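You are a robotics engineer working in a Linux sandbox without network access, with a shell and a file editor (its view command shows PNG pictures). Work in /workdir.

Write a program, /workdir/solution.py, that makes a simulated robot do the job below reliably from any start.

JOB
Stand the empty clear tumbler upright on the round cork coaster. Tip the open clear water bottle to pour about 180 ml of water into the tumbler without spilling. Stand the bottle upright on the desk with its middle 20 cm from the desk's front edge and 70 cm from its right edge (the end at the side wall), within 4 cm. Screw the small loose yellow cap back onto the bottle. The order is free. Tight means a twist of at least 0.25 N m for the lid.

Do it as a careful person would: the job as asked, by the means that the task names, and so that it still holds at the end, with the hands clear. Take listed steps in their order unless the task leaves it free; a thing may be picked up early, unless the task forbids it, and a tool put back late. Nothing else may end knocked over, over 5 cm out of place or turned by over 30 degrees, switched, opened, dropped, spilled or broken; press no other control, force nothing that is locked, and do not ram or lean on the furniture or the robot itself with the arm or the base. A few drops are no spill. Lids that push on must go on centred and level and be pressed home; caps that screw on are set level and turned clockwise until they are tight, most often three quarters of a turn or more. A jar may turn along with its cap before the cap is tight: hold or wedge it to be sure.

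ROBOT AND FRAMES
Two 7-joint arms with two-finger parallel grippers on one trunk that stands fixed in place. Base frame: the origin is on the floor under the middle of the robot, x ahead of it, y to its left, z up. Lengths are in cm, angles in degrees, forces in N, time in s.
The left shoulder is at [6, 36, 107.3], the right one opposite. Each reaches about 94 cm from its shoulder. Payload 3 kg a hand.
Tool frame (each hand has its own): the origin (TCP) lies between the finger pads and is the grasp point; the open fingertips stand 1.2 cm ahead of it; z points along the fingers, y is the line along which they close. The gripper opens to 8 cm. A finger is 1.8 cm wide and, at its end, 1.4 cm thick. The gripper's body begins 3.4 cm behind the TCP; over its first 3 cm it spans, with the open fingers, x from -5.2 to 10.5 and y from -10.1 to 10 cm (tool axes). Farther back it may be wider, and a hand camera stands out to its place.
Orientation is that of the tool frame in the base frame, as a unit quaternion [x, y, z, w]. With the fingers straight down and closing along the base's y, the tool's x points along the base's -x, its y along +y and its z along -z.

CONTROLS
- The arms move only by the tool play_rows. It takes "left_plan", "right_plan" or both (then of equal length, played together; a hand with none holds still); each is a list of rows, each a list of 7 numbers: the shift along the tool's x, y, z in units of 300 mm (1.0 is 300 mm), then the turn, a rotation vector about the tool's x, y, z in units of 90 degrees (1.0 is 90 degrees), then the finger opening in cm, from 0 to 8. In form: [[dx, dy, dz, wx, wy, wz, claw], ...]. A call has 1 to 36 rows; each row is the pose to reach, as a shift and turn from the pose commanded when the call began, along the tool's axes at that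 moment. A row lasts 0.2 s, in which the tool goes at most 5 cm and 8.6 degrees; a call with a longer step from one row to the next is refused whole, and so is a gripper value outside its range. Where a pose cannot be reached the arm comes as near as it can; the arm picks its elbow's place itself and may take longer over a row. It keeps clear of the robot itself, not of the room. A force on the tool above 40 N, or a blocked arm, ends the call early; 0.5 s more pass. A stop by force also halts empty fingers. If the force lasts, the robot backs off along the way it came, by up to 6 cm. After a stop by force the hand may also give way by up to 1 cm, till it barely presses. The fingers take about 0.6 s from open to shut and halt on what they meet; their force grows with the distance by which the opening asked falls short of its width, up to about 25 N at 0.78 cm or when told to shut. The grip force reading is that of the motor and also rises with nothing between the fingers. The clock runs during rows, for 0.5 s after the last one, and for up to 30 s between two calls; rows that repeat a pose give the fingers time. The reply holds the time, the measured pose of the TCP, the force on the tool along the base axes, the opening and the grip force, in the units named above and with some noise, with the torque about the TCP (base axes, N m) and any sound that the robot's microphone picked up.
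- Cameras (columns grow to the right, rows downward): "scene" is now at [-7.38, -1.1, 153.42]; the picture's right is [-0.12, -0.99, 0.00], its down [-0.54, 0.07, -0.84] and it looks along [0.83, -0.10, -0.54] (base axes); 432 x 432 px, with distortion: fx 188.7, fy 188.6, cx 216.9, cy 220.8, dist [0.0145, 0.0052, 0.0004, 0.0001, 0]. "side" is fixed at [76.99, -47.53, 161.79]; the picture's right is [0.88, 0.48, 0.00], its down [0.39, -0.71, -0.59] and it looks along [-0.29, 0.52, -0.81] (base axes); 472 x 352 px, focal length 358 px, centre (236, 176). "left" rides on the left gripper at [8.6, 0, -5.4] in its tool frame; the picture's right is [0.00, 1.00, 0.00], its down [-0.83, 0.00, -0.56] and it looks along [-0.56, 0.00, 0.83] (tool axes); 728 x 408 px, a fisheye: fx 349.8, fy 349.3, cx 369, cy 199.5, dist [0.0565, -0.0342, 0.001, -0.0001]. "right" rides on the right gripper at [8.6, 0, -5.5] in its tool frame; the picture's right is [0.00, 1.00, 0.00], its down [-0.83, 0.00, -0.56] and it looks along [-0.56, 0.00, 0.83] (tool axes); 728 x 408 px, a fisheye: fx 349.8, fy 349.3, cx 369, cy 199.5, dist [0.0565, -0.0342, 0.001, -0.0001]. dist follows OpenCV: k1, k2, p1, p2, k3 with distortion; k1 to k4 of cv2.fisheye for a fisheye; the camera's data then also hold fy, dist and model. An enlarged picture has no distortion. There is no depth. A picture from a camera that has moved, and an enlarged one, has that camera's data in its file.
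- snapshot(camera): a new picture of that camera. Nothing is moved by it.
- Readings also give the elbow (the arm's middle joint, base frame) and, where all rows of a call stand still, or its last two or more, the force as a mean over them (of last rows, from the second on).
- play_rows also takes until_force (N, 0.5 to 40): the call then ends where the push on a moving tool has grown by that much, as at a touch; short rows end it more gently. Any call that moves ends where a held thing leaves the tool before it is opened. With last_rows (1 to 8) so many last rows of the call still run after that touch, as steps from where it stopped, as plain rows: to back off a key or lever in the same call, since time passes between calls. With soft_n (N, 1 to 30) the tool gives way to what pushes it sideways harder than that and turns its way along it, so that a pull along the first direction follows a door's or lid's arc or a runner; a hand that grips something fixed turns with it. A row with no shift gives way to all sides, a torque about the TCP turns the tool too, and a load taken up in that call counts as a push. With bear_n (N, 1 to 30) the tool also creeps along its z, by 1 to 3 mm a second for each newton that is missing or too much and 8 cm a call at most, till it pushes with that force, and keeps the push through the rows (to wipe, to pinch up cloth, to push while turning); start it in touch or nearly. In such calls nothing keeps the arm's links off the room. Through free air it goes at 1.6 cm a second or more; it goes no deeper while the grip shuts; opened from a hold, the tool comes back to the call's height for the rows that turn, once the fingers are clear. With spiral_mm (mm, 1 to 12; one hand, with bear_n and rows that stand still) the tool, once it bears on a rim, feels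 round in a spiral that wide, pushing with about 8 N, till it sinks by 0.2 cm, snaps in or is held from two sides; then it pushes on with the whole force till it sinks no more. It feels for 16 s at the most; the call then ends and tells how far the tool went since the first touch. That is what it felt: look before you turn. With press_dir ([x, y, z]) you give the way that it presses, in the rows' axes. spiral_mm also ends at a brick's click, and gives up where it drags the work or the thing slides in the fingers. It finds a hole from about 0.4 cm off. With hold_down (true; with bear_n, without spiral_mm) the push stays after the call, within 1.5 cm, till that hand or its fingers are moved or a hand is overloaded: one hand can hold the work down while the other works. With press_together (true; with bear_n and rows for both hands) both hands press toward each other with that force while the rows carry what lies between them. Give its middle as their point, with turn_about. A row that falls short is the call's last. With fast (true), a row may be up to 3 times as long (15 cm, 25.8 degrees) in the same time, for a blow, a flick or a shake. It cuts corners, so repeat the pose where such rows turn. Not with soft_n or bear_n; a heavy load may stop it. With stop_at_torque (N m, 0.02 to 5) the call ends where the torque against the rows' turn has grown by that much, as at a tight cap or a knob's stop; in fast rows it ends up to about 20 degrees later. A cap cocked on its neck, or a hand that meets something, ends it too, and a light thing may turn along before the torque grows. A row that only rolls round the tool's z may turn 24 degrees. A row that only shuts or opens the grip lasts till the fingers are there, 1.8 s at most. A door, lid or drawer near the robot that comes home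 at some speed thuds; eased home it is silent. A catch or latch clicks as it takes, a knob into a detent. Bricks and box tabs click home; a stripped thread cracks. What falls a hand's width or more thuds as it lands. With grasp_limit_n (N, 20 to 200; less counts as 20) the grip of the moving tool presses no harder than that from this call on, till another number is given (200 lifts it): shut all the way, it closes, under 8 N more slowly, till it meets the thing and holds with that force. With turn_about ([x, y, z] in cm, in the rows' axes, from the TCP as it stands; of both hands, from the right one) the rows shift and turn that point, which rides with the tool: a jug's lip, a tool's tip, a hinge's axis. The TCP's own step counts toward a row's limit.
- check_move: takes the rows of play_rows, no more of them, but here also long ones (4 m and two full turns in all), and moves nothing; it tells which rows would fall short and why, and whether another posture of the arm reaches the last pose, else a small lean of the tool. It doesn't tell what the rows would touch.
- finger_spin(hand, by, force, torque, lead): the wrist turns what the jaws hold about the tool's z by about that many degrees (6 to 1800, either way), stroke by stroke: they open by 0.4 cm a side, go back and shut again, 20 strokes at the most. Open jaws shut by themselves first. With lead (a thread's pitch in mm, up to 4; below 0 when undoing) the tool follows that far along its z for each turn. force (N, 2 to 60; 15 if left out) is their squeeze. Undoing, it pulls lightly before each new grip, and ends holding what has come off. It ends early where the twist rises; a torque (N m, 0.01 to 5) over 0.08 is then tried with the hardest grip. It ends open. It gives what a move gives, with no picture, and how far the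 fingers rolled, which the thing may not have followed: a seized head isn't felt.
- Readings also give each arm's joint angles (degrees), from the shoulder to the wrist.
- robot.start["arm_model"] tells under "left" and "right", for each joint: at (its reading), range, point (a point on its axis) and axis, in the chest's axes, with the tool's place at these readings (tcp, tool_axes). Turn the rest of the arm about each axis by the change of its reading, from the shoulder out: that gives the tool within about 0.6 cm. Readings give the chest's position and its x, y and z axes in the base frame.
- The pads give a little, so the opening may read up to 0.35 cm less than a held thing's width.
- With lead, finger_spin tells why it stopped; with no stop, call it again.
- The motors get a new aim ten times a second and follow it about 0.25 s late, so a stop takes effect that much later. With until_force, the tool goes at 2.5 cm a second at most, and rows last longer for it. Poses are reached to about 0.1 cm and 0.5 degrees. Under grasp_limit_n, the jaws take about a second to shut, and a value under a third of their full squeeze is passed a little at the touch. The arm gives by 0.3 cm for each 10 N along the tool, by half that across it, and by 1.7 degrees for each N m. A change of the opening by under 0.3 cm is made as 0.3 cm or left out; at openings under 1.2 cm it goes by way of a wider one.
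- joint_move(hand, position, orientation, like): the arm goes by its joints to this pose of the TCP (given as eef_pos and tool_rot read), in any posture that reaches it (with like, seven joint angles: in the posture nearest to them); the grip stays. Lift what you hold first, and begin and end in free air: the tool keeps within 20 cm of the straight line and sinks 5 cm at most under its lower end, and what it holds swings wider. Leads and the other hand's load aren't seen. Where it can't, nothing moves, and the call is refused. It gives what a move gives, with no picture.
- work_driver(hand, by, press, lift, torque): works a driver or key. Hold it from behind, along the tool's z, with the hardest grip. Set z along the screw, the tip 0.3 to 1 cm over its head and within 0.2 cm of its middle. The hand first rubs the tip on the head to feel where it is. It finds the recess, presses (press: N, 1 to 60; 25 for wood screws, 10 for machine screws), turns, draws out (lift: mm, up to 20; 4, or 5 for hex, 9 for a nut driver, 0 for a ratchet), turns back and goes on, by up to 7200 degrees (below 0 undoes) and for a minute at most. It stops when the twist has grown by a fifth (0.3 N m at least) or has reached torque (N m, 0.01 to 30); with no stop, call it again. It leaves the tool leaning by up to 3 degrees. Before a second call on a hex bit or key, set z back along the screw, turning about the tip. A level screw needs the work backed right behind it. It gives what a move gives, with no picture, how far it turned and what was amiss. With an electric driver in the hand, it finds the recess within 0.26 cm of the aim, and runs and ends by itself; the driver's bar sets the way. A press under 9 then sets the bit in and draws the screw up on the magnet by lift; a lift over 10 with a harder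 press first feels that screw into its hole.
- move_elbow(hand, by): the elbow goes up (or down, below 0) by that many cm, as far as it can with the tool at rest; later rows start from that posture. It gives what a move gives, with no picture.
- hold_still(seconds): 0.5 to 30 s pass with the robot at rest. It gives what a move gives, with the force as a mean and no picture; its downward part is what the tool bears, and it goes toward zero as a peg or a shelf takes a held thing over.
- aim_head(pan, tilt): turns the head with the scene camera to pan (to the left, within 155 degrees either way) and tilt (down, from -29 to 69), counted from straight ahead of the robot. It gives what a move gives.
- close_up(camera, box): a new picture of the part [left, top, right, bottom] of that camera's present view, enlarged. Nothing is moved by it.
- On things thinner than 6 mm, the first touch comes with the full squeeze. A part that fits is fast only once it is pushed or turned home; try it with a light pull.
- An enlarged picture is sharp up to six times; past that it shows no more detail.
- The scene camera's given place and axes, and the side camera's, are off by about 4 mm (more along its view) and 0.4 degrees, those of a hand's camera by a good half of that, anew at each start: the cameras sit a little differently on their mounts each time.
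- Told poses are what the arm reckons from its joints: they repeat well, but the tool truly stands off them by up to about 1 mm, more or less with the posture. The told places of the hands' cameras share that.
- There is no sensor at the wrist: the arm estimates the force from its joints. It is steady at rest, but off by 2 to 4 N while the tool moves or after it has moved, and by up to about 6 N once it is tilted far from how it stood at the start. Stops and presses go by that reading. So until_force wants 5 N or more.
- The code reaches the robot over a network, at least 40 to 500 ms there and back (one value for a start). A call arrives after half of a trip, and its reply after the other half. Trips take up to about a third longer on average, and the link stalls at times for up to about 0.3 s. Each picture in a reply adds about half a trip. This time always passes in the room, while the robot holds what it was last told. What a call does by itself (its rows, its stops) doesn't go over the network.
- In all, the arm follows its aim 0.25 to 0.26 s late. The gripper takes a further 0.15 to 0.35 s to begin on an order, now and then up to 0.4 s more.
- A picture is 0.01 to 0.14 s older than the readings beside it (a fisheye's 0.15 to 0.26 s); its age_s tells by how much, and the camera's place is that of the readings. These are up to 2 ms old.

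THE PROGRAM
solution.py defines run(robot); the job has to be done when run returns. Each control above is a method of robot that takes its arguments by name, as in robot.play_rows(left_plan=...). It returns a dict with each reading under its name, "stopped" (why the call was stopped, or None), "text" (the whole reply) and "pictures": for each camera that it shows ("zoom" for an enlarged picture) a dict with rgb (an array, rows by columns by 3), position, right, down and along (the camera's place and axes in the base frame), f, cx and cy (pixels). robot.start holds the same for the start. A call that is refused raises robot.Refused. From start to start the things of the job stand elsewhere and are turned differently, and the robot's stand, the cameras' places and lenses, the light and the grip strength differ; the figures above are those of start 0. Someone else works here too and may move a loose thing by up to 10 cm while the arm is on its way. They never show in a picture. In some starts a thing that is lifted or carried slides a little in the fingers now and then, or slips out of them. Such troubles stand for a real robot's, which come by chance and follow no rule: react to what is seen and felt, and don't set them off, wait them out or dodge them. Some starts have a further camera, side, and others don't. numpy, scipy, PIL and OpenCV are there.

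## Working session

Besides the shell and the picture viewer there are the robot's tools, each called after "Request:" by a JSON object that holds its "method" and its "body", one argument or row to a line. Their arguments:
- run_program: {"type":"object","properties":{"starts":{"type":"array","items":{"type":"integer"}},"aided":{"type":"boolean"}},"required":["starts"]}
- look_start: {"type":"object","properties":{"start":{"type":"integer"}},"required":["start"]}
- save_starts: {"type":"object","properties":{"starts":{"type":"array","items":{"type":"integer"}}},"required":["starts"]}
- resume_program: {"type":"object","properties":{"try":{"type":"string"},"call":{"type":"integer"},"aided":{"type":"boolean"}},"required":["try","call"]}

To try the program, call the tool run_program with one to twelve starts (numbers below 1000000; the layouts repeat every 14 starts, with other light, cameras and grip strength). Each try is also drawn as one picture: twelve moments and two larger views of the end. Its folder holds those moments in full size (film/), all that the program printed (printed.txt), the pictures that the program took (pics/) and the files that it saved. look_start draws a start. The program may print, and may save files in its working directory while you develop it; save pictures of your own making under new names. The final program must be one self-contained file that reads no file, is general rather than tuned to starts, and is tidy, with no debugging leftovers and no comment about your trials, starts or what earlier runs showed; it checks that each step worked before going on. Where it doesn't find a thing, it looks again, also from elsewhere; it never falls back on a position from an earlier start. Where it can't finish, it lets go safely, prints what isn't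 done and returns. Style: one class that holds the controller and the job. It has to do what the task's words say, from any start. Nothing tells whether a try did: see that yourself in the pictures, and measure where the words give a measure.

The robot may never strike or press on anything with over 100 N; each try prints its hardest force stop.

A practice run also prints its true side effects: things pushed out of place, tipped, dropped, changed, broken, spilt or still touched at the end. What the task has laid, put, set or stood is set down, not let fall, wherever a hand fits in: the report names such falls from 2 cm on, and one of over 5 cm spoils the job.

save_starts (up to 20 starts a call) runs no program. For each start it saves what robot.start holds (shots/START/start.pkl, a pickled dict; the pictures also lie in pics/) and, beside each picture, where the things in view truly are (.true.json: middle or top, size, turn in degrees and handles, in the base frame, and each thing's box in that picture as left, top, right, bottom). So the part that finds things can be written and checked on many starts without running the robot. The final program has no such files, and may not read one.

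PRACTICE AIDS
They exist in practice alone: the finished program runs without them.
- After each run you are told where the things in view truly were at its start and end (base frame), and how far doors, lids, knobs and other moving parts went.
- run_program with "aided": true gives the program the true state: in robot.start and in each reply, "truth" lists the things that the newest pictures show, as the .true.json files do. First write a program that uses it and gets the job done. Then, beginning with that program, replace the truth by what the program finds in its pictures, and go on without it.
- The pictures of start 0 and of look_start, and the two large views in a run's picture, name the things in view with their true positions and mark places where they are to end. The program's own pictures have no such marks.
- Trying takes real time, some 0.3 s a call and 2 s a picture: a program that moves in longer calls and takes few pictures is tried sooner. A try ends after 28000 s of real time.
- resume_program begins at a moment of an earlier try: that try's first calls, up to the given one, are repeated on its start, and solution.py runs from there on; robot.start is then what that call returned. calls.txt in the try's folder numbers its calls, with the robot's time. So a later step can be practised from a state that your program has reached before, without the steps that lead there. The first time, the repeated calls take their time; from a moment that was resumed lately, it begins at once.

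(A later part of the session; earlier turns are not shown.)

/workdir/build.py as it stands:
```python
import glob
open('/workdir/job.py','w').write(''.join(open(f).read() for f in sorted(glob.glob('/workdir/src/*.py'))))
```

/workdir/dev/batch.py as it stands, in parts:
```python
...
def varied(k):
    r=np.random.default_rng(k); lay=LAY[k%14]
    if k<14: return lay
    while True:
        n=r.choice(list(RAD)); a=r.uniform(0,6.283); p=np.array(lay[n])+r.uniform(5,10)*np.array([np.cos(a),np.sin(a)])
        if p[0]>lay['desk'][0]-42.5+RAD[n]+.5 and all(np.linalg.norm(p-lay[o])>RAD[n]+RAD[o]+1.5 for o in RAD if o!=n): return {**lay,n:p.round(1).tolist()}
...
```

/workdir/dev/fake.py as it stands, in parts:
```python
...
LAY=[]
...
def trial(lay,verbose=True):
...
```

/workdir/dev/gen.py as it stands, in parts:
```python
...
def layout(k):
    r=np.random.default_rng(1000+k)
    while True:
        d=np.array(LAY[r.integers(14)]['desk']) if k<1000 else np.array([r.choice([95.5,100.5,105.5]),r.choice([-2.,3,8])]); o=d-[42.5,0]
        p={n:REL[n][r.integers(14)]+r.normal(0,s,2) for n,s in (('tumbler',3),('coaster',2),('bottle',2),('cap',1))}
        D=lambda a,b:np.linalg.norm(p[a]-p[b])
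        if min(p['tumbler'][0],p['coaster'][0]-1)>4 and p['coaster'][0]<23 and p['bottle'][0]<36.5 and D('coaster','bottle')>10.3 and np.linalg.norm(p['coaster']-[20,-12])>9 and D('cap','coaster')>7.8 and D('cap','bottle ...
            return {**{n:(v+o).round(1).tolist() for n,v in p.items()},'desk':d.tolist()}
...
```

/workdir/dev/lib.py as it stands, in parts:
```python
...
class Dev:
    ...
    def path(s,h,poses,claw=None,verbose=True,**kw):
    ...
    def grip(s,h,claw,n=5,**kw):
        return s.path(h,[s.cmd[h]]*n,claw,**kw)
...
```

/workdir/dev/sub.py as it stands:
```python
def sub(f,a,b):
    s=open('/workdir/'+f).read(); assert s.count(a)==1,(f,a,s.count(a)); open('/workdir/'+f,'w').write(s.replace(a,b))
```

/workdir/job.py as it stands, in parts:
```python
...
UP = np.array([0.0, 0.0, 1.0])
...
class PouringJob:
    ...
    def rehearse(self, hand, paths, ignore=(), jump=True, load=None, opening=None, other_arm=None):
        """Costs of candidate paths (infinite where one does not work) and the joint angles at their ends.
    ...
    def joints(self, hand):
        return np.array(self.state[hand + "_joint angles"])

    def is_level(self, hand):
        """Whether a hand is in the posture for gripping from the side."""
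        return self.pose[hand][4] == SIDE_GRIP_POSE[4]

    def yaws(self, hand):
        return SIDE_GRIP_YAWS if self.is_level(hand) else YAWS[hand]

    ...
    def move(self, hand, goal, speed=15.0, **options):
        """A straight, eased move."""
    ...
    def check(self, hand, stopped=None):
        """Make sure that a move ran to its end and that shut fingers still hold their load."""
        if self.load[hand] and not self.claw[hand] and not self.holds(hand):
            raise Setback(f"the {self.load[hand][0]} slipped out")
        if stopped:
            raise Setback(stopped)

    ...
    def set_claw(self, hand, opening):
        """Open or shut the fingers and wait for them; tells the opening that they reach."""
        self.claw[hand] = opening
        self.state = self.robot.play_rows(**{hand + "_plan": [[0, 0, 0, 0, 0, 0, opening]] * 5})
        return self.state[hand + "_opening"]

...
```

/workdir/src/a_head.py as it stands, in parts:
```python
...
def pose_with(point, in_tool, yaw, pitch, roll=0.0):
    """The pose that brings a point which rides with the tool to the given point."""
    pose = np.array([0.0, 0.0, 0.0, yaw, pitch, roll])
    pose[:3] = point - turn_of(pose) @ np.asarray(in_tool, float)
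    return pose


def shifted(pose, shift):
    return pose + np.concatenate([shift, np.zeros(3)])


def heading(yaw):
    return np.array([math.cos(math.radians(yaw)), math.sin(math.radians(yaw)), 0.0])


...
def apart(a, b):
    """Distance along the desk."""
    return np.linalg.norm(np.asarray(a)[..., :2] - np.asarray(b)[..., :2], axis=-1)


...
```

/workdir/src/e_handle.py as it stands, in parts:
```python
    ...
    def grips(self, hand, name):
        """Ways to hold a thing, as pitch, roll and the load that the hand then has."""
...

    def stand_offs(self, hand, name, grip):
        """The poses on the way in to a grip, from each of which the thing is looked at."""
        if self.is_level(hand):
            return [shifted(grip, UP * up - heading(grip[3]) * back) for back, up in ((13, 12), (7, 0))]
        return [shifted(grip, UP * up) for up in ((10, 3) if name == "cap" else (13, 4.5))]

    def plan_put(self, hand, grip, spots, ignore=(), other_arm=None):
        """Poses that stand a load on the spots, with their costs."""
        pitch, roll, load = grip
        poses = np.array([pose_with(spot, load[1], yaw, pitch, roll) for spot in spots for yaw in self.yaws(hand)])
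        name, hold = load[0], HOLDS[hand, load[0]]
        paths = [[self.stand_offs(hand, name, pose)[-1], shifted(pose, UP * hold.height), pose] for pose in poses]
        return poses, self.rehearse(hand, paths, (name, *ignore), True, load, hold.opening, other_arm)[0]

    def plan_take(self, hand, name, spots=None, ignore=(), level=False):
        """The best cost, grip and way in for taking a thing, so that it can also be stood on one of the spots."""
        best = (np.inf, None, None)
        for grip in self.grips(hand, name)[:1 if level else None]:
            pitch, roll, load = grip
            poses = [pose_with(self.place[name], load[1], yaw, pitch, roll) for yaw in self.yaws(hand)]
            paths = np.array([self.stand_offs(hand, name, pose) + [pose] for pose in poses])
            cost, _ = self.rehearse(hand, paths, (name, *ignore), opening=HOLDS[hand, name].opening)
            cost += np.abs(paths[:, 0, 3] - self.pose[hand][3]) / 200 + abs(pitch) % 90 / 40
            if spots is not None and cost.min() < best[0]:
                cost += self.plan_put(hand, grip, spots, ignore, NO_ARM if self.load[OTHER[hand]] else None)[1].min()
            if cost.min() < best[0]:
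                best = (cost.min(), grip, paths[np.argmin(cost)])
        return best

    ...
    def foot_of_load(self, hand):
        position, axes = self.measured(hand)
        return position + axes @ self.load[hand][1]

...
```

Request:
{"method": "run_program", "body": {
  "starts": [168,169,170,164,165,171],
  "aided": true
}}

```text
start 168: the program ran to its end; ended at 309 s after 152 calls; force stops 0; side effects: none; picture: runs/041_start168/film.png
truly, at the start (base frame, cm): tumbler middle [62.1, -23.7, 79.6], turned -44.0 degrees; coaster top [76.8, 1.3, 75.6], turned -92.0 degrees; water bottle middle [71.5, 17.8, 85.6], turned -5.0 degrees; desk top [100.5, 3.0, 75.0], turned -90.0 degrees; lid middle [67.2, 8.0, 75.6], turned -90.0 degrees
truly, at the end (base frame, cm): tumbler middle [76.9, 1.3, 80.2], turned -42.0 degrees; coaster top [76.9, 1.3, 75.6], turned -92.0 degrees; water bottle middle [78.5, -8.6, 85.6], turned -11.0 degrees; desk top [100.5, 3.0, 75.0], turned -90.0 degrees; lid middle [78.5, -8.6, 96.0], turned 32.0 degrees
truly, parts that move: desk left drawer slides from 0 (shut) to 380 (open) mm: 0 at the start, 0 to 0 on the way, 0 at the end; desk right drawer slides from 0 (shut) to 380 (open) mm: 0 at the start, 0 to 0 on the way, 0 at the end; hand vacuum power button slides from 0 (shut) to 2 (open) mm: -0 at the start, -0 to -0 on the way, -0 at the end; desk cleaner bottle trigger turns from 0 (shut) to 20 (open) degrees: -0 at the start, -0 to -0 on the way, -0 at the end
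Slack
[59] t=115 w=364 SLIP made
[63] t=119 w=378 SLID down left bottle [71.69 17.58 78.48] 6.1
Setback: the bottle slid down between the fingers
Done, with 180 ml in the tumbler

start 169: the program ran to its end; ended at 331 s after 171 calls; force stops 0; side effects: none; picture: runs/041_start169/film.png
truly, at the start (base frame, cm): tumbler middle [78.2, -21.9, 79.6], turned -76.0 degrees; coaster top [63.7, 13.7, 75.6], turned 26.0 degrees; water bottle middle [80.1, 9.4, 85.6], turned -75.0 degrees; desk top [100.5, -2.0, 75.0], turned -90.0 degrees; coaster middle [63.7, 13.7, 75.3], turned 26.0 degrees; lid middle [69.0, 1.7, 75.6], turned -90.0 degrees
truly, at the end (base frame, cm): tumbler middle [63.6, 13.7, 80.2], turned -72.0 degrees; coaster top [63.7, 13.7, 75.6], turned 26.0 degrees; water bottle middle [63.8, -4.0, 85.6], turned -43.0 degrees; desk top [100.5, -2.0, 75.0], turned -90.0 degrees
truly, parts that move: desk left drawer slides from 0 (shut) to 380 (open) mm: 0 at the start, 0 to 0 on the way, 0 at the end; desk right drawer slides from 0 (shut) to 380 (open) mm: 0 at the start, 0 to 0 on the way, 0 at the end; hand vacuum power button slides from 0 (shut) to 2 (open) mm: -0 at the start, -0 to -0 on the way, -0 at the end
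Slack1
[26] t=48 w=152 MOVED? tumbler [ 78.09 -21.99  75.  ] -> [ 70.92 -26.46  75.  ]
[67] t=139 w=465 SLIP made
[71] t=143 w=483 SLID down left bottle [75.01 25.05 78.41] 6.11
Setback: the bottle slid down between the fingers
[80] t=158 w=539 MOVED? bottle [75.01 25.05 75.  ] -> [75.05 26.42 75.  ]
[119] t=254 w=947 SLIP right cap [ 67.96 -20.64  87.17  19.7    0.     0.  ] the cap slipped out {'centre': [68.2, -20.5, 75.6], 'tilt': 0}
Setback: the cap slipped out
Setback: the left hand can't get at the bottle
Not done: screw the cap on, stand the bottle at its place

start 170: the program ran to its end; ended at 330 s after 155 calls; force stops 0; side effects: none; picture: runs/041_start170/film.png
truly, at the start (base frame, cm): tumbler middle [71.8, -17.4, 79.6], turned -133.0 degrees; coaster top [84.5, -4.3, 75.6], turned -90.0 degrees; water bottle middle [77.4, 10.4, 85.6], turned -93.0 degrees; desk top [105.5, -2.0, 75.0], turned -90.0 degrees
truly, at the end (base frame, cm): tumbler middle [84.2, -4.4, 80.2], turned -82.0 degrees; coaster top [84.6, -4.3, 75.6], turned -90.0 degrees; water bottle middle [83.0, -14.2, 85.6], turned -123.0 degrees; desk top [105.5, -2.0, 75.0], turned -90.0 degrees; lid middle [83.0, -14.2, 96.0], turned 52.0 degrees
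truly, parts that move: desk left drawer slides from 0 (shut) to 380 (open) mm: 0 at the start, 0 to 0 on the way, 0 at the end; desk right drawer slides from 0 (shut) to 380 (open) mm: 0 at the start, 0 to 0 on the way, 0 at the end; desk cleaner bottle trigger turns from 0 (shut) to 20 (open) degrees: -0 at the start, -0 to -0 on the way, -0 at the end; hand vacuum power button slides from 0 (shut) to 2 (open) mm: -0 at the start, -0 to -0 on the way, -0 at the end
Slack2
[31] t=63 w=211 MOVED? tumbler [ 71.82 -17.53  75.  ] -> [ 68.51 -26.64  75.  ]
[74] t=153 w=528 SLIP made
[78] t=158 w=562 SLID down left bottle [92.34  9.36 78.63] 6.05
Setback: the bottle slid down between the fingers
Done, with 180 ml in the tumbler

start 164: the program ran to its end; ended at 318 s after 129 calls; force stops 0; side effects: none; picture: runs/041_start164/film.png
truly, at the start (base frame, cm): tumbler middle [61.1, -13.6, 79.6], turned -75.0 degrees; coaster top [61.0, 18.7, 75.6], turned 12.0 degrees; water bottle middle [71.4, 18.0, 85.6], turned -90.0 degrees; desk top [95.5, 3.0, 75.0], turned -90.0 degrees
truly, at the end (base frame, cm): tumbler middle [61.2, 18.5, 80.2], turned -144.0 degrees; coaster top [61.0, 18.8, 75.6], turned 12.0 degrees; water bottle middle [73.7, -9.5, 85.6], turned -20.0 degrees; desk top [95.5, 3.0, 75.0], turned -90.0 degrees; lid middle [73.7, -9.5, 96.0], turned 34.0 degrees; coaster middle [61.0, 18.8, 75.3], turned 12.0 degrees
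truly, parts that move: desk left drawer slides from 0 (shut) to 380 (open) mm: 0 at the start, 0 to 0 on the way, 0 at the end; desk right drawer slides from 0 (shut) to 380 (open) mm: 0 at the start, 0 to 0 on the way, 0 at the end; hand vacuum power button slides from 0 (shut) to 2 (open) mm: -0 at the start, -0 to -0 on the way, -0 at the end; desk fan speed dial turns from 0 (shut) to 120 (open) degrees: 0 at the start, 0 to 0 on the way, 0 at the end
NoSlack
[28] t=62 w=203 MOVED? tumbler [ 61.08 -13.74  75.  ] -> [ 61.21 -20.87  75.  ]
Done, with 180 ml in the tumbler

start 165: the program ran to its end; ended at 319 s after 139 calls; force stops 0; side effects: none; picture: runs/041_start165/film.png
truly, at the start (base frame, cm): tumbler middle [57.3, 1.0, 79.6], turned 33.0 degrees; coaster top [73.7, 6.4, 75.6], turned 89.0 degrees; water bottle middle [66.3, 17.3, 85.6], turned 166.0 degrees; desk top [95.5, 3.0, 75.0], turned -90.0 degrees
truly, at the end (base frame, cm): tumbler middle [73.4, 5.9, 80.2], turned 126.0 degrees; coaster top [73.7, 6.4, 75.6], turned 89.0 degrees; water bottle middle [73.3, -9.3, 85.6], turned 140.0 degrees; desk top [95.5, 3.0, 75.0], turned -90.0 degrees; lid middle [73.3, -9.3, 96.0], turned 56.0 degrees
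truly, parts that move: desk left drawer slides from 0 (shut) to 380 (open) mm: 0 at the start, 0 to 0 on the way, 0 at the end; desk right drawer slides from 0 (shut) to 380 (open) mm: 0 at the start, 0 to 0 on the way, 0 at the end; desk cleaner bottle trigger turns from 0 (shut) to 20 (open) degrees: -0 at the start, -0 to -0 on the way, -0 at the end
NoSlack
Done, with 180 ml in the tumbler

start 171: the program ran to its end; ended at 280 s after 121 calls; force stops 0; side effects: none; picture: runs/041_start171/film.png
truly, at the start (base frame, cm): tumbler middle [74.9, -25.1, 79.6], turned -39.0 degrees; coaster top [64.9, -11.9, 75.6], turned 80.0 degrees; water bottle middle [91.1, 12.5, 85.6], turned 125.0 degrees; desk top [100.5, -2.0, 75.0], turned -90.0 degrees
truly, at the end (base frame, cm): tumbler middle [64.6, -12.1, 80.2], turned -39.0 degrees; coaster top [64.9, -11.9, 75.6], turned 80.0 degrees; water bottle middle [78.0, -14.2, 85.6], turned 107.0 degrees; desk top [100.5, -2.0, 75.0], turned -90.0 degrees; lid middle [78.0, -14.2, 96.0], turned 32.0 degrees; coaster middle [64.9, -11.9, 75.3], turned 80.0 degrees
truly, parts that move: desk left drawer slides from 0 (shut) to 380 (open) mm: 0 at the start, 0 to 0 on the way, 0 at the end; desk right drawer slides from 0 (shut) to 380 (open) mm: 0 at the start, 0 to 0 on the way, 0 at the end; hand vacuum power button slides from 0 (shut) to 2 (open) mm: -0 at the start, -0 to -0 on the way, -0 at the end; desk cleaner bottle trigger turns from 0 (shut) to 20 (open) degrees: -0 at the start, -0 to -0 on the way, -0 at the end
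NoSlack
Done, with 180 ml in the tumbler
```

```bash
cd /workdir; cut -c1-230 runs/041_start169/log.txt | tail -42; cat dev/batch.py; cat dev/gen.py
```

```text
[6] t=7 w=25 survey {'tumbler': [78.1, -22.0], 'coaster': [63.5, 13.6], 'bottle': [79.9, 9.3], 'cap': [68.9, 1.6]} err {'tumbler': (-0.1, -0.1, 0.0), 'coaster': (-0.2, -0.1, 0.0), 'bottle': (-0.2, -0.1, 0.0)} goal [ 77.8  -13.65] 
[14] t=26 w=81 took right cap [68.99  1.69 76.35 10.    0.    0.  ] 3.04
[19] t=38 w=122 down right cap [ 71.93 -35.97  75.03] 3.04
[26] t=48 w=152 MOVED? tumbler [ 78.09 -21.99  75.  ] -> [ 70.92 -26.46  75.  ]
[35] t=64 w=201 took right tumbler [ 69.82 -22.95  83.1   20.     0.     0.  ] 0.49
[40] t=75 w=251 down right tumbler [63.56 13.66 75.74] 0.48
[55] t=108 w=336 took left bottle [ 80.13   9.49  83.   -85.    90.   180.  ] 5.92
[56] t=108 w=340 pour plan ((-45, 1), array([57.42,  2.89, 91.16, 60.  , 40.  ,  0.  ]))
[60] t=118 w=378 dip 86.5 [1.2, -2.4, -6.1]
[67] t=139 w=465 SLIP made
[71] t=143 w=483 SLID down left bottle [75.01 25.05 78.41] 6.11
[71] t=143 w=483 dip 86.43 [1.9, -4.5, -1.9]
Setback: the bottle slid down between the fingers
[80] t=158 w=539 MOVED? bottle [75.01 25.05 75.  ] -> [75.05 26.42 75.  ]
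[80] t=158 w=539 survey {'coaster': [63.6, 13.5], 'cap': [72.2, -36.1], 'tumbler': [63.4, 13.9], 'bottle': [75.1, 26.4]} err {'coaster': (-0.1, -0.2, 0.0), 'tumbler': (-0.2, 0.2, 0.0), 'bottle': (-0.1, 0.4, 0.0)} goal [ 77.8  -13.
[89] t=176 w=596 took left bottle [ 74.83  26.28  83.   -25.    90.   180.  ] 5.88
[90] t=176 w=599 pour plan ((-30, 1), array([57.22,  3.09, 91.16, 60.  , 40.  ,  0.  ]))
[94] t=186 w=637 dip 86.50011835880063 [1.2, -4.4, -7.5]
[97] t=191 w=659 dip 86.50011835880063 [0.8, -4.8, -6.6]
[100] t=198 w=689 dip 86.50011835880063 [0.0, -5.0, -7.2]
[104] t=230 w=825 down left bottle [63.86 -4.08 74.98] 5.88
[114] t=248 w=914 took right cap [ 71.76 -35.97  76.35  10.     0.     0.  ] 3.07
  [118] t=254 play_rows stopped: stopped in row 5 (right hand): the held thing left the tool; the commanded pose is now the measured one
[119] t=254 w=947 SLIP right cap [ 67.96 -20.64  87.17  19.7    0.     0.  ] the cap slipped out {'centre': [68.2, -20.5, 75.6], 'tilt': 0}
Setback: the cap slipped out
[132] t=276 w=1041 survey {'coaster': [63.6, 13.5], 'tumbler': [63.4, 13.9], 'bottle': [63.7, -4.0], 'cap': [68.5, -20.6]} err {'coaster': (-0.1, -0.2, 0.0), 'tumbler': (-0.2, 0.2, 0.0), 'bottle': (-0.1, -0.0, 0.0), 'cap': (0.3, -
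[140] t=292 w=1107 took right cap [ 68.11 -20.59  76.35  20.     0.     0.  ] 3.06
[143] t=298 w=1134 down right cap [ 71.77 -36.06  75.  ] 3.04
Setback: the left hand can't get at the bottle
[151] t=309 w=1181 survey {'coaster': [63.6, 13.5], 'tumbler': [63.5, 13.8], 'bottle': [63.7, -4.1], 'cap': [72.3, -36.2]} err {'coaster': (-0.1, -0.2, 0.0), 'tumbler': (-0.1, 0.1, 0.0), 'bottle': (-0.1, -0.1, 0.0)} goal [ 77.8  -
Setback: the left hand can't get at the bottle
[155] t=314 w=1203 survey {'coaster': [63.6, 13.5], 'tumbler': [63.4, 13.8], 'bottle': [63.7, -4.0], 'cap': [72.3, -36.1]} err {'coaster': (-0.1, -0.2, 0.0), 'tumbler': (-0.2, 0.1, 0.0), 'bottle': (-0.1, -0.0, 0.0)} goal [ 77.8  -
Setback: the left hand can't get at the bottle
[159] t=318 w=1223 survey {'coaster': [63.6, 13.5], 'tumbler': [63.5, 13.8], 'bottle': [63.7, -4.0], 'cap': [72.3, -36.2]} err {'coaster': (-0.1, -0.2, 0.0), 'tumbler': (-0.1, 0.1, 0.0), 'bottle': (-0.1, -0.0, 0.0)} goal [ 77.8  -
Setback: the left hand can't get at the bottle
[163] t=323 w=1244 survey {'coaster': [63.6, 13.5], 'tumbler': [63.4, 13.8], 'bottle': [63.7, -4.1], 'cap': [72.3, -36.2]} err {'coaster': (-0.1, -0.2, 0.0), 'tumbler': (-0.2, 0.1, 0.0), 'bottle': (-0.1, -0.1, 0.0)} goal [ 77.8  -
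Setback: the left hand can't get at the bottle
[167] t=327 w=1264 survey {'coaster': [63.6, 13.5], 'tumbler': [63.5, 13.9], 'bottle': [63.7, -4.0], 'cap': [72.3, -36.2]} err {'coaster': (-0.1, -0.2, 0.0), 'tumbler': (-0.1, 0.2, 0.0), 'bottle': (-0.1, -0.0, 0.0)} goal [ 77.8  -
Setback: the left hand can't get at the bottle
[171] t=331 w=1285 survey {'coaster': [63.6, 13.5], 'tumbler': [63.5, 13.8], 'bottle': [63.7, -4.0], 'cap': [72.3, -36.1]} err {'coaster': (-0.1, -0.2, 0.0), 'tumbler': (-0.1, 0.1, 0.0), 'bottle': (-0.1, -0.0, 0.0)} goal [ 77.8  -
Not done: screw the cap on, stand the bottle at its place
import sys,os; os.environ['OMP_NUM_THREADS']='1'; sys.path[:0]=['/workdir/dev']
from fake import *
from multiprocessing import Pool
RAD=dict(tumbler=4,coaster=5,bottle=3.2,cap=1.6)
def varied(k):
    r=np.random.default_rng(k); lay=LAY[k%14]
    if k<14: return lay
    while True:
        n=r.choice(list(RAD)); a=r.uniform(0,6.283); p=np.array(lay[n])+r.uniform(5,10)*np.array([np.cos(a),np.sin(a)])
        if p[0]>lay['desk'][0]-42.5+RAD[n]+.5 and all(np.linalg.norm(p-lay[o])>RAD[n]+RAD[o]+1.5 for o in RAD if o!=n): return {**lay,n:p.round(1).tolist()}
def one(k): return k,trial(varied(k))
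if __name__=='__main__':
    for a in sys.argv[3:]: exec(a,job.__dict__)
    with Pool(2) as p: res=p.map(one,range(int(sys.argv[1]),int(sys.argv[2])),1)
    bad=[(k,r) for k,r in res if not r.startswith('ok')]
    for k,r in bad: print(k,r[:260],{n:v for n,v in varied(k).items() if v!=LAY[k%14][n]})
    print('failed',len(bad),'of',len(res))
    open('/tmp/batch.txt','w').write('\n'.join(f'{k} {r}' for k,r in res))
import sys,os; os.environ['OMP_NUM_THREADS']='1'; sys.path[:0]=['/workdir/dev']
from fake import *
from multiprocessing import Pool
REL={k:np.array([np.array(l[k])-[l['desk'][0]-42.5,l['desk'][1]] for l in LAY]) for k in ('tumbler','coaster','bottle','cap')}
def layout(k):
    r=np.random.default_rng(1000+k)
    while True:
        d=np.array(LAY[r.integers(14)]['desk']) if k<1000 else np.array([r.choice([95.5,100.5,105.5]),r.choice([-2.,3,8])]); o=d-[42.5,0]
        p={n:REL[n][r.integers(14)]+r.normal(0,s,2) for n,s in (('tumbler',3),('coaster',2),('bottle',2),('cap',1))}
        D=lambda a,b:np.linalg.norm(p[a]-p[b])
        if min(p['tumbler'][0],p['coaster'][0]-1)>4 and p['coaster'][0]<23 and p['bottle'][0]<36.5 and D('coaster','bottle')>10.3 and np.linalg.norm(p['coaster']-[20,-12])>9 and D('cap','coaster')>7.8 and D('cap','bottle')>9 and min(D('tumbler',n) for n in ('coaster','bottle','cap'))>10:
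            return {**{n:(v+o).round(1).tolist() for n,v in p.items()},'desk':d.tolist()}
def one(k): return k,trial(layout(k))
if __name__=='__main__':
    ks=range(int(sys.argv[1]),int(sys.argv[2])) if len(sys.argv)==3 and sys.argv[1]!='k' else list(map(int,sys.argv[2:]))
    with Pool(2) as p: res=p.map(one,ks,1)
    bad=[(k,r) for k,r in res if not r.startswith('ok')]
    for k,r in bad: print(k,r.split(' cpu')[0][5:],layout(k))
    print('failed',len(bad),'of',len(res),[k for k,_ in bad])
    open('/tmp/gen.txt','w').write('\n'.join(f'{k} {r}' for k,r in res))
```

View /workdir/runs/041_start169/film.png

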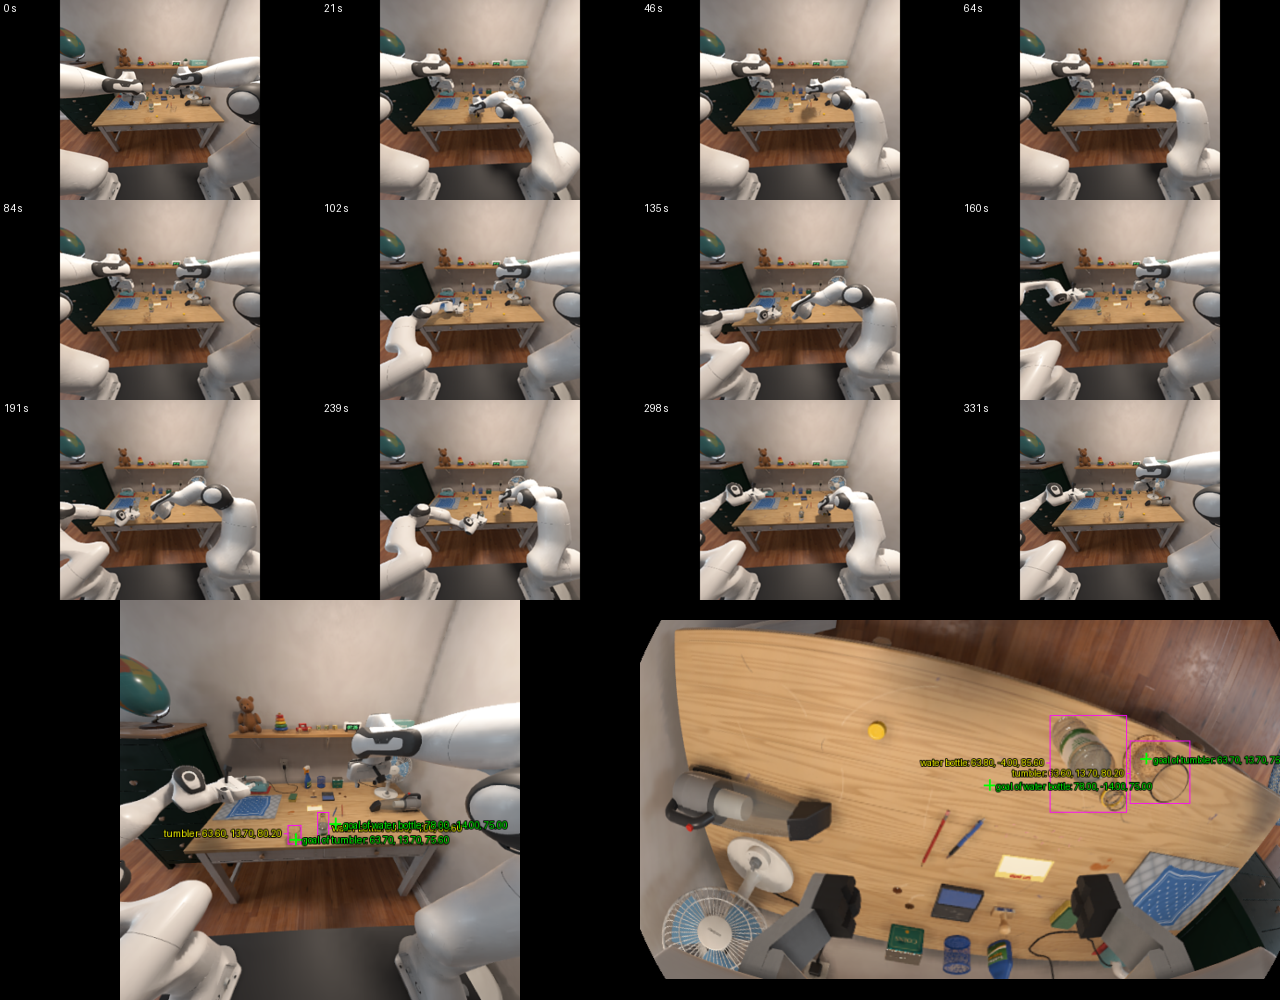

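```bash
cd /workdir; cat dev/fake.py; nproc
```

```text
"""kinematic stand-in for the robot, to test the planner offline"""
import sys,pickle,copy,time,json,glob; sys.path[:0]=['/workdir','/workdir/dev']
import numpy as np, job, kin
from job import *
np.set_printoptions(precision=1,suppress=True,linewidth=200)
START=pickle.load(open('/workdir/shots/0/start.pkl','rb'))
LAY=[]
for s in range(14):
    th={}
    for f in glob.glob(f'/workdir/shots/{s}/pics/*.true.json'):
        for t in json.load(open(f))['things']: th[t['name']]=t.get('centre',t.get('top'))[:2]
    th.setdefault('lid',{2:[74,.7],3:[69,1],4:[69,5.4],5:[69,5.9],6:[69,3],10:[64,8],13:[64,8]}.get(s))
    LAY.append(dict(tumbler=th['tumbler'],coaster=th['coaster'],bottle=th['water bottle'],cap=th['lid'],desk=th['desk']))
ROOM=np.load('/workdir/dev/room.npy')
class Fake:
    Refused=ValueError
    def __init__(s): s.start=copy.deepcopy({k:v for k,v in START.items() if k!='pictures'}); s.st=dict(s.start); s.t=0; s.calls=0
    def put(s,h,q):
        p,R,_,_=s.job.kinematics(h,q[None]); s.st[h+'_joint angles']=q.tolist(); s.st[h+'_eef_pos']=p[0].tolist(); s.st[h+'_tool_rot']=Rotation.from_matrix(R[0]).as_quat().tolist()
    def play_rows(s,left_plan=None,right_plan=None,**kw):
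        h='left' if left_plan else 'right'; rows=np.array(left_plan or right_plan); assert len(rows)<=36
        p=np.array(s.st[h+'_eef_pos']); R=Rotation.from_quat(s.st[h+'_tool_rot']); q=np.array(s.st[h+'_joint angles'])
        P=p+R.apply(rows[:,:3]*30); RR=R*Rotation.from_rotvec(rows[:,3:6]*90,degrees=True)
        assert np.linalg.norm(np.diff(np.vstack([p,P]),axis=0),axis=1).max()<5.0
        assert np.degrees((Rotation.concatenate([R,RR])[:-1].inv()*RR).magnitude()).max()<8.6
        import warnings; warnings.simplefilter('ignore')
        for a,e in zip(P,RR.as_euler('ZYZ',degrees=True)):
            q=s.job.follow(h,q[None],np.array([[*a,e[0],180-e[1],e[2]]]),3)[0][0]
        s.put(h,q); s.st['stopped']=None; s.t+=len(rows)*.2+.6; s.calls+=1
        s.st[h+'_opening']=rows[-1,6] or s.job.width(h)
        return dict(s.st)
    def joint_move(s,hand,position,orientation,like):
        q=kin.ik(hand,position,Rotation.from_quat(orientation).as_matrix(),.5); s.put(hand,q[np.argmin(np.linalg.norm(q-like,axis=1))]); s.st['stopped']=None; return dict(s.st)
    def move_elbow(s,hand,by):
        j=s.job; q=j.joints(hand)[None]; z0=j.kinematics(hand,q)[3][0,-1,2]
        for _ in range(40):
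            n=np.linalg.svd(j.kinematics(hand,q)[2][0])[2][-1]*2
            e=j.kinematics(hand,np.vstack([q+n,q-n]))[3][:,-1,2]; q=j.follow(hand,q+n*(1 if e[0]>e[1] else -1),j.pose[hand][None])[0]
            if e.max()>z0+by: break
        s.put(hand,q[0]); j.log.append('elbow'); return dict(s.st)
class J(PouringJob):
    def look(s,hand,*names): return True
    def width(s,h): return np.mean(HOLDS[h,s.taking[h]][1:3])
    def take(s,hand,name,*a,**k):
        s.taking[hand]=name; super().take(hand,name,*a,**k); s.log.append(f"{hand[0]}:{name}{s.pose[hand][3:5]}")
    def set_down(s,hand,h):
        super().set_down(hand,h); s.log.append(f"put{s.foot_of_load(hand)[:2]}y{s.pose[hand][3]:.0f}")
    def plan_pour(s):
        r=super().plan_pour(); s.log.append(f"pour{r[0]} view{r[1][3]:.0f},{apart(r[1],s.place['tumbler']):.0f}"); return r
    def pour(s,side):
        s.tilt_to(side,60,20); s.tilt_to(side,93,20); s.tilt_to(side,0,30); s.poured=180
    def photograph(s,*a): return None
    def box_around(s,*a): return None
    def check_slide(s,hand): pass
    def survey(s):
        for h in OTHER: s.set_claw(h,8.)
    def see_cap(s,*a,**k): return True
    def seat_cap(s,box): s.log.append(f"capyaw{s.pose['right'][3]:.0f}"); s.move('right',shifted(s.pose['right'],-UP*2.6)); return True
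    def screw_cap(s,box): s.move('right',s.pose['right']-[0,0,0,100,0,0]); return True
    def feel_down(s,hand,height,beyond=0,speed=1): return super().feel_down(hand,height,0,speed)
def trial(lay,verbose=True):
    f=Fake(); j=f.job=J(f); j.taking={}; j.log=[]
    j.front=lay['desk'][0]-42.5; j.goal=np.array([j.front+20,lay['desk'][1]-12,75])
    j.place={k:np.array([*v,75.]) for k,v in lay.items() if k!='desk'}
    j.wall=lay['desk'][1]-82; j.room=ROOM
    t=time.time(); res='ok'
    import io,contextlib
    out=io.StringIO()
    with contextlib.redirect_stdout(out): j.work()
    L=out.getvalue().strip().split('\n'); S=list(dict.fromkeys(l[9:] for l in L[:-1]))
    res=('ok' if not S else 'ok after '+'; '.join(S)) if L[-1].startswith('Done') else 'FAIL '+'; '.join(S)
    return f"{res} cpu{time.time()-t:.0f} sim{f.t:.0f} n{f.calls} | "+' '.join(j.log)
if __name__=='__main__':
    for i in map(int,sys.argv[1:]): print(i,trial(LAY[i]),flush=True)
2
```

```bash
cd /workdir; cat > dev/slips.py <<'E'
"""offline: the cap slips once on its way to the bottle"""
import sys,os; os.environ['OMP_NUM_THREADS']='1'; sys.path[:0]=['/workdir/dev']
import fake, gen, batch
from fake import *
from multiprocessing import Pool
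class S(J):
    slipped=False; seed=0
    def width(s,h): return 0. if getattr(s,'empty',0) and h=='right' else super().width(h)
    def take(s,hand,name,*a,**k):
        if hand=='right': s.empty=False
        super().take(hand,name,*a,**k)
    def bring_cap_to(s,above):
        if s.slipped: return super().bring_cap_to(above)
        s.slipped=True; r=np.random.default_rng(S.seed); start=s.pose['right']; share=r.uniform(0,1)
        beside=start+(above-start)*[1,1,0,1,0,0]*max(0,1-17/apart(start,above))*share
        if s.rehearse('right',[[beside]],jump=False)[0][0]<3: s.move('right',beside)
        s.landed=np.array([*s.foot_of_load('right')[:2],75.])+[*r.normal(0,2,2),0]; s.landed[0]=max(s.landed[0],s.front+2); s.empty=True; s.log.append(f'SLIP{s.landed[:2]}')
        s.set_claw('right',0.); s.check('right')
    def survey(s):
        super().survey(); s.place.setdefault('cap',getattr(s,'landed',None)) if not s.cap_is_tight else 0
    def find(s,pictures,name,known=None): return s.place.get(name,s.landed)
fake.J=S
def lay(k): return batch.varied(k) if k<1000 else gen.layout(k-1000)
def one(k): S.seed=k; return k,trial(lay(k))
if __name__=='__main__':
    ks=range(int(sys.argv[1]),int(sys.argv[2])) if len(sys.argv)==3 and sys.argv[1]!='k' else list(map(int,sys.argv[2:]))
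    with Pool(2) as p: res=p.map(one,ks,1)
    bad=[(k,r) for k,r in res if not r.startswith('ok')]
    for k,r in bad: print(k,r[:420])
    print('failed',len(bad),'of',len(res),[k for k,_ in bad])
    open('/tmp/slips.txt','w').write('\n'.join(f'{k} {r}' for k,r in res))
E
time python dev/slips.py 0 42; head -5 /tmp/slips.txt
```

```text
1 FAIL the cap slipped out; the left hand can't get at the bottle cpu9 sim178 n86 | r:cap[10.  0.] put[ 72. -36.]y20 r:tumbler[20.  0.] put[63.7 13.7]y20 l:bottle[-75.  90.] pour(-50, 1) view60,12 put[64. -7.]y-30 r:cap[10.  0.] SLIP[ 71.9 -28.9]
15 FAIL the cap slipped out; the left hand can't get at the bottle cpu8 sim178 n86 | r:cap[10.  0.] put[ 72. -36.]y20 r:tumbler[20.  0.] put[63.7 13.7]y20 l:bottle[-75.  90.] pour(-50, 1) view60,12 put[64. -7.]y-30 r:cap[10.  0.] SLIP[ 71.2 -30.1]
18 FAIL there is no way to carry the tumbler to its place; the left hand can't get at the tumbler cpu28 sim286 n137 | r:cap[20.  0.] put[ 72. -36.]y20 l:tumbler[-20.  25.] put[64. -4.]y-20 l:tumbler[-20.  25.] put[63.8 -4.5]y-20 l:tumbler[-20.  25.] put[63.7 -4.9]y-20 r:tumbler[10.  0.] put[ 64. -18.]y10 r:tumbler[10.  0.] put[ 64. -18.]y10 r:tumbler[10.  0.] put[ 64. -18.]y10 r:tumbler[10.  0.] put[ 64. -18.]y10 r:tumb
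29 FAIL the cap slipped out; the left hand can't get at the bottle cpu10 sim177 n86 | r:cap[20.  0.] put[ 72. -36.]y20 r:tumbler[20.  0.] put[63.7 13.7]y20 l:bottle[-75.  90.] pour(-50, 1) view60,12 put[64. -7.]y-30 r:cap[10.  0.] SLIP[ 71.9 -35.7]
31 FAIL the left hand can't get at the bottle cpu5 sim88 n48 | r:cap[10.  0.] put[ 66. -36.]y20 r:tumbler[20.  0.] put[ 64.9 -11.9]y20
41 FAIL the right hand can't get at the cap cpu6 sim109 n54 | r:tumbler[10.  0.] put[62.7  0.2]y40 l:bottle[-40.  90.] pour(-65, 1) view50,12 put[75.  2.]y-85
failed 6 of 42 [1, 15, 18, 29, 31, 41]
0 ok after the cap slipped out cpu8 sim265 n130 | r:cap[80. 12.] put[ 72. -36.]y80 r:tumbler[80.  0.] put[76.8  1.3]y80 l:bottle[-35.  90.] pour(-35, 1) view50,12 put[68. 11.]y-40 r:cap[10.  0.] SLIP[ 70.1 -15.6] r:cap[10.  0.] put[ 72. -36.]y10 l:bottle[-45.  90.] put[68. 11.]y-45 r:cap[10.  0.] capyaw40 r:bottle[-30.  12.] put[78. -9.]y-30
1 FAIL the cap slipped out; the left hand can't get at the bottle cpu9 sim178 n86 | r:cap[10.  0.] put[ 72. -36.]y20 r:tumbler[20.  0.] put[63.7 13.7]y20 l:bottle[-75.  90.] pour(-50, 1) view60,12 put[64. -7.]y-30 r:cap[10.  0.] SLIP[ 71.9 -28.9]
2 ok after the cap slipped out cpu8 sim242 n114 | r:cap[60. 12.] put[ 77. -36.]y60 r:tumbler[60. 10.] put[84.5 -4.3]y-20 l:bottle[-35.  90.] pour(-30, 1) view60,12 elbow put[73.  5.]y-50 r:cap[10.  0.] SLIP[ 75.3 -30.5] l:bottle[-50.  90.] put[73.  5.]y-50 r:cap[10.  0.] capyaw30 r:bottle[-10.  12.] put[ 83. -14.]y-10
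3 ok after the cap slipped out cpu7 sim234 n116 | r:cap[10.  0.] put[ 66. -36.]y20 r:tumbler[20.  0.] put[ 64.9 -11.9]y20 l:bottle[-30.  90.] pour(-50, 1) view40,12 put[68. -1.]y-50 r:cap[10.  0.] SLIP[ 61.  -33.6] l:bottle[-50.  90.] put[68. -1.]y-50 r:cap[10.  0.] capyaw40 r:bottle[-50.   0.] put[ 78. -14.]y-50
4 ok after the cap slipped out cpu8 sim264 n129 | r:cap[20.  0.] put[ 72. -36.]y20 r:tumbler[20.  0.] put[79.5  0.4]y80 l:bottle[-45.  90.] pour(-35, 1) view50,12 elbow put[68. 11.]y-45 r:cap[10.  0.] SLIP[69.2 -4.3] r:cap[20. 12.] put[ 72. -36.]y20 l:bottle[-45.  90.] put[68. 11.]y-45 r:cap[20.  0.] capyaw50 r:bottle[-30.  12.] put[78. -9.]y-30
real	2m56.320s
user	5m43.577s
sys	0m1.492s
```

```bash
cd /workdir; grep -h "MOVED" runs/*/log.txt runs/*/printed.txt 2>/dev/null | awk '{print $5}' | sort | uniq -c; grep -H "MOVED" runs/*/log.txt | grep -v tumbler | cut -c1-170 | head -20; python - <<'E'
import sys; sys.path.insert(0,'/workdir/dev')
import batch
for k in (18,31,41): print(k,batch.varied(k),{n:v for n,v in batch.LAY[k%14].items() if v!=batch.varied(k)[n]})
E
```

```text
      4 bottle
     14 coaster
     21 tumbler
runs/024_start117/log.txt:[106] t=212 w=552 MOVED? coaster [79.07  0.91 75.  ] -> [79.77  2.09 75.  ]
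runs/024_start119/log.txt:[39] t=71 w=155 MOVED? coaster [69.66 -6.84 75.  ] -> [69.82 -5.52 75.  ]
runs/024_start119/log.txt:[41] t=75 w=166 MOVED? coaster [69.82 -5.52 75.  ] -> [69.66 -7.09 75.  ]
runs/024_start119/log.txt:[52] t=94 w=202 MOVED? coaster [69.82 -5.52 75.  ] -> [69.63 -7.12 75.  ]
runs/024_start119/log.txt:[117] t=234 w=563 MOVED? coaster [69.82 -5.52 75.  ] -> [69.63 -7.13 75.  ]
runs/025_start128/log.txt:[78] t=151 w=293 MOVED? bottle [80.97  8.   75.  ] -> [79.37  9.18 75.  ]
runs/031_start140/log.txt:[143] t=286 w=736 MOVED? coaster [76.49  1.21 75.  ] -> [78.07  2.32 75.  ]
runs/040_start155/log.txt:[41] t=84 w=234 MOVED? coaster [63.48 13.65 75.  ] -> [65.16 13.98 75.  ]
runs/041_start169/log.txt:[80] t=158 w=539 MOVED? bottle [75.01 25.05 75.  ] -> [75.05 26.42 75.  ]
18 {'tumbler': [62.8, -4.9], 'coaster': [88.0, 5.3], 'bottle': [78.5, 15.4], 'cap': [69, 5.4], 'desk': [100.5, 3.0]} {'coaster': [79.5, 0.4]}
31 {'tumbler': [74.9, -25.1], 'coaster': [64.9, -11.9], 'bottle': [98.7, 16.0], 'cap': [69, 1], 'desk': [100.5, -2.0]} {'bottle': [91.1, 12.5]}
41 {'tumbler': [68.0, -15.7], 'coaster': [62.7, 0.2], 'bottle': [65.9, 14.0], 'cap': [64, 8], 'desk': [95.5, 3.0]} {'bottle': [65.3, 19.6]}
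```

```bash
cd /workdir; cat > /tmp/a.py <<'E'
import sys; sys.path.insert(0,'/workdir/dev')
import slips, fake
from fake import *
class D(slips.S):
    def plan_take(s,hand,name,*a,**k):
        r=super().plan_take(hand,name,*a,**k)
        if hand=='left' and s.poured and not np.isfinite(r[0]):
            pitch,roll,load=s.grips(hand,name)[0]
            poses=[pose_with(s.place[name],load[1],yaw,pitch,roll) for yaw in s.yaws(hand)]
            print('joints',s.joints('left'),file=sys.stderr)
            for offs in ([(13,12),(7,0)],[(7,0)],[(13,12)],[(9,12),(7,0)],[(7,12),(7,0)],[(7,14),(7,0)],[(10,6),(7,0)]):
                paths=np.array([[shifted(p,UP*up-heading(p[3])*b) for b,up in offs]+([p] if offs!=[(13,12)] else []) for p in poses])
                c,_=s.rehearse(hand,paths,(name,),opening=8.)
                print(offs,{y:round(v,1) for y,v in zip(s.yaws(hand),c) if np.isfinite(v)},file=sys.stderr)
            raise SystemExit
        return r
fake.J=D; slips.S.seed=1
trial(LAY[1])
E
python /tmp/a.py
```

```text
joints [-78.5  88.2 108.9 110.4 133.3 -20.4 -33. ]
[(13, 12), (7, 0)] {}
[(7, 0)] {-35: np.float64(3.4), -30: np.float64(2.3)}
[(13, 12)] {-60: np.float64(0.6), -55: np.float64(0.0), -50: np.float64(0.3), -45: np.float64(1.0), -40: np.float64(2.1)}
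[(9, 12), (7, 0)] {}
[(7, 12), (7, 0)] {}
[(7, 14), (7, 0)] {}
[(10, 6), (7, 0)] {-35: np.float64(4.3)}
```

```bash
cd /workdir; cp -r src /tmp/src_before_share; cat > /tmp/e.py <<'E'
import sys; sys.path.insert(0,'/workdir/dev')
from sub import sub
sub('src/e_handle.py','''    def stand_offs(self, hand, name, grip):
        """The poses on the way in to a grip, from each of which the thing is looked at."""
        if self.is_level(hand):
            return [shifted(grip, UP * up - heading(grip[3]) * back) for back, up in ((13, 12), (7, 0))]
        return [shifted(grip, UP * up) for up in ((10, 3) if name == "cap" else (13, 4.5))]
''','''    def stand_offs(self, hand, name, grip, share=1.0):
        """The two poses on the way in to a grip from which the thing is looked at; share shortens the way between."""
        if self.is_level(hand):
            far, near = (shifted(grip, UP * up - heading(grip[3]) * back) for back, up in ((13, 12), (7, 0)))
        else:
            far, near = (shifted(grip, UP * up) for up in ((10, 3) if name == "cap" else (13, 4.5)))
        return [near + share * (far - near), near]
''')
sub('src/e_handle.py','''        """Poses that stand a load on the spots, with their costs."""''','''        """Poses that stand a load on the spots so that it can be taken again, with their costs."""''')
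sub('src/e_handle.py','''        paths = [[self.stand_offs(hand, name, pose)[-1], shifted(pose, UP * hold.height), pose] for pose in poses]
''','''        paths = [self.stand_offs(hand, name, pose, 0.5) + [shifted(pose, UP * hold.height), pose] for pose in poses]
''')
sub('src/e_handle.py','''            paths = np.array([self.stand_offs(hand, name, pose) + [pose] for pose in poses])
''','''            paths = np.array([self.stand_offs(hand, name, pose, share) + [pose] for share in (1, 0.5) for pose in poses])
''')
sub('src/e_handle.py','''            cost += np.abs(paths[:, 0, 3] - self.pose[hand][3]) / 200 + abs(pitch) % 90 / 40
''','''            cost += np.abs(paths[:, 0, 3] - self.pose[hand][3]) / 200 + abs(pitch) % 90 / 40
            cost[len(poses):] += 3  # the short way in is for tight places
''')
E
python /tmp/e.py; python build.py; awk 'length>120' job.py; cp /tmp/slips.txt /tmp/slips_old.txt; time python dev/slips.py 0 42; sed -n 2p /tmp/slips.txt
```

```text
            paths = np.array([self.stand_offs(hand, name, pose, share) + [pose] for share in (1, 0.5) for pose in poses])
18 FAIL there is no way to carry the tumbler to its place; the left hand can't get at the tumbler cpu40 sim286 n137 | r:cap[20.  0.] put[ 72. -36.]y20 l:tumbler[-20.  25.] put[64. -4.]y-20 l:tumbler[-20.  25.] put[63.8 -4.5]y-20 l:tumbler[-20.  25.] put[63.7 -4.9]y-20 r:tumbler[10.  0.] put[ 64. -18.]y10 r:tumbler[10.  0.] put[ 64. -18.]y10 r:tumbler[10.  0.] put[ 64. -18.]y10 r:tumbler[10.  0.] put[ 64. -18.]y10 r:tumb
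31 FAIL the left hand can't get at the bottle cpu5 sim88 n48 | r:cap[10.  0.] put[ 66. -36.]y20 r:tumbler[20.  0.] put[ 64.9 -11.9]y20
41 FAIL the right hand can't get at the cap cpu5 sim109 n54 | r:tumbler[10.  0.] put[62.7  0.2]y40 l:bottle[-40.  90.] pour(-65, 1) view50,12 put[75.  2.]y-85
failed 3 of 42 [18, 31, 41]
1 ok after the cap slipped out cpu12 sim318 n147 | r:cap[10.  0.] put[ 72. -36.]y20 r:tumbler[20.  0.] put[63.7 13.7]y-20 l:bottle[-75.  90.] pour(-50, 1) view60,12 elbow put[ 64. -22.]y-50 r:cap[120.  12.] put[ 72. -42.]y120 l:bottle[-50.  90.] elbow put[ 64. -22.]y-70 r:cap[180.   0.] SLIP[ 72.8 -39.2] l:bottle[-70.  90.] put[ 64. -22.]y-70 r:cap[180.   0.] capyaw180 r:bottle[110.   0.] put[ 78. -14.]y110
real	3m20.103s
user	6m31.137s
sys	0m1.457s
```

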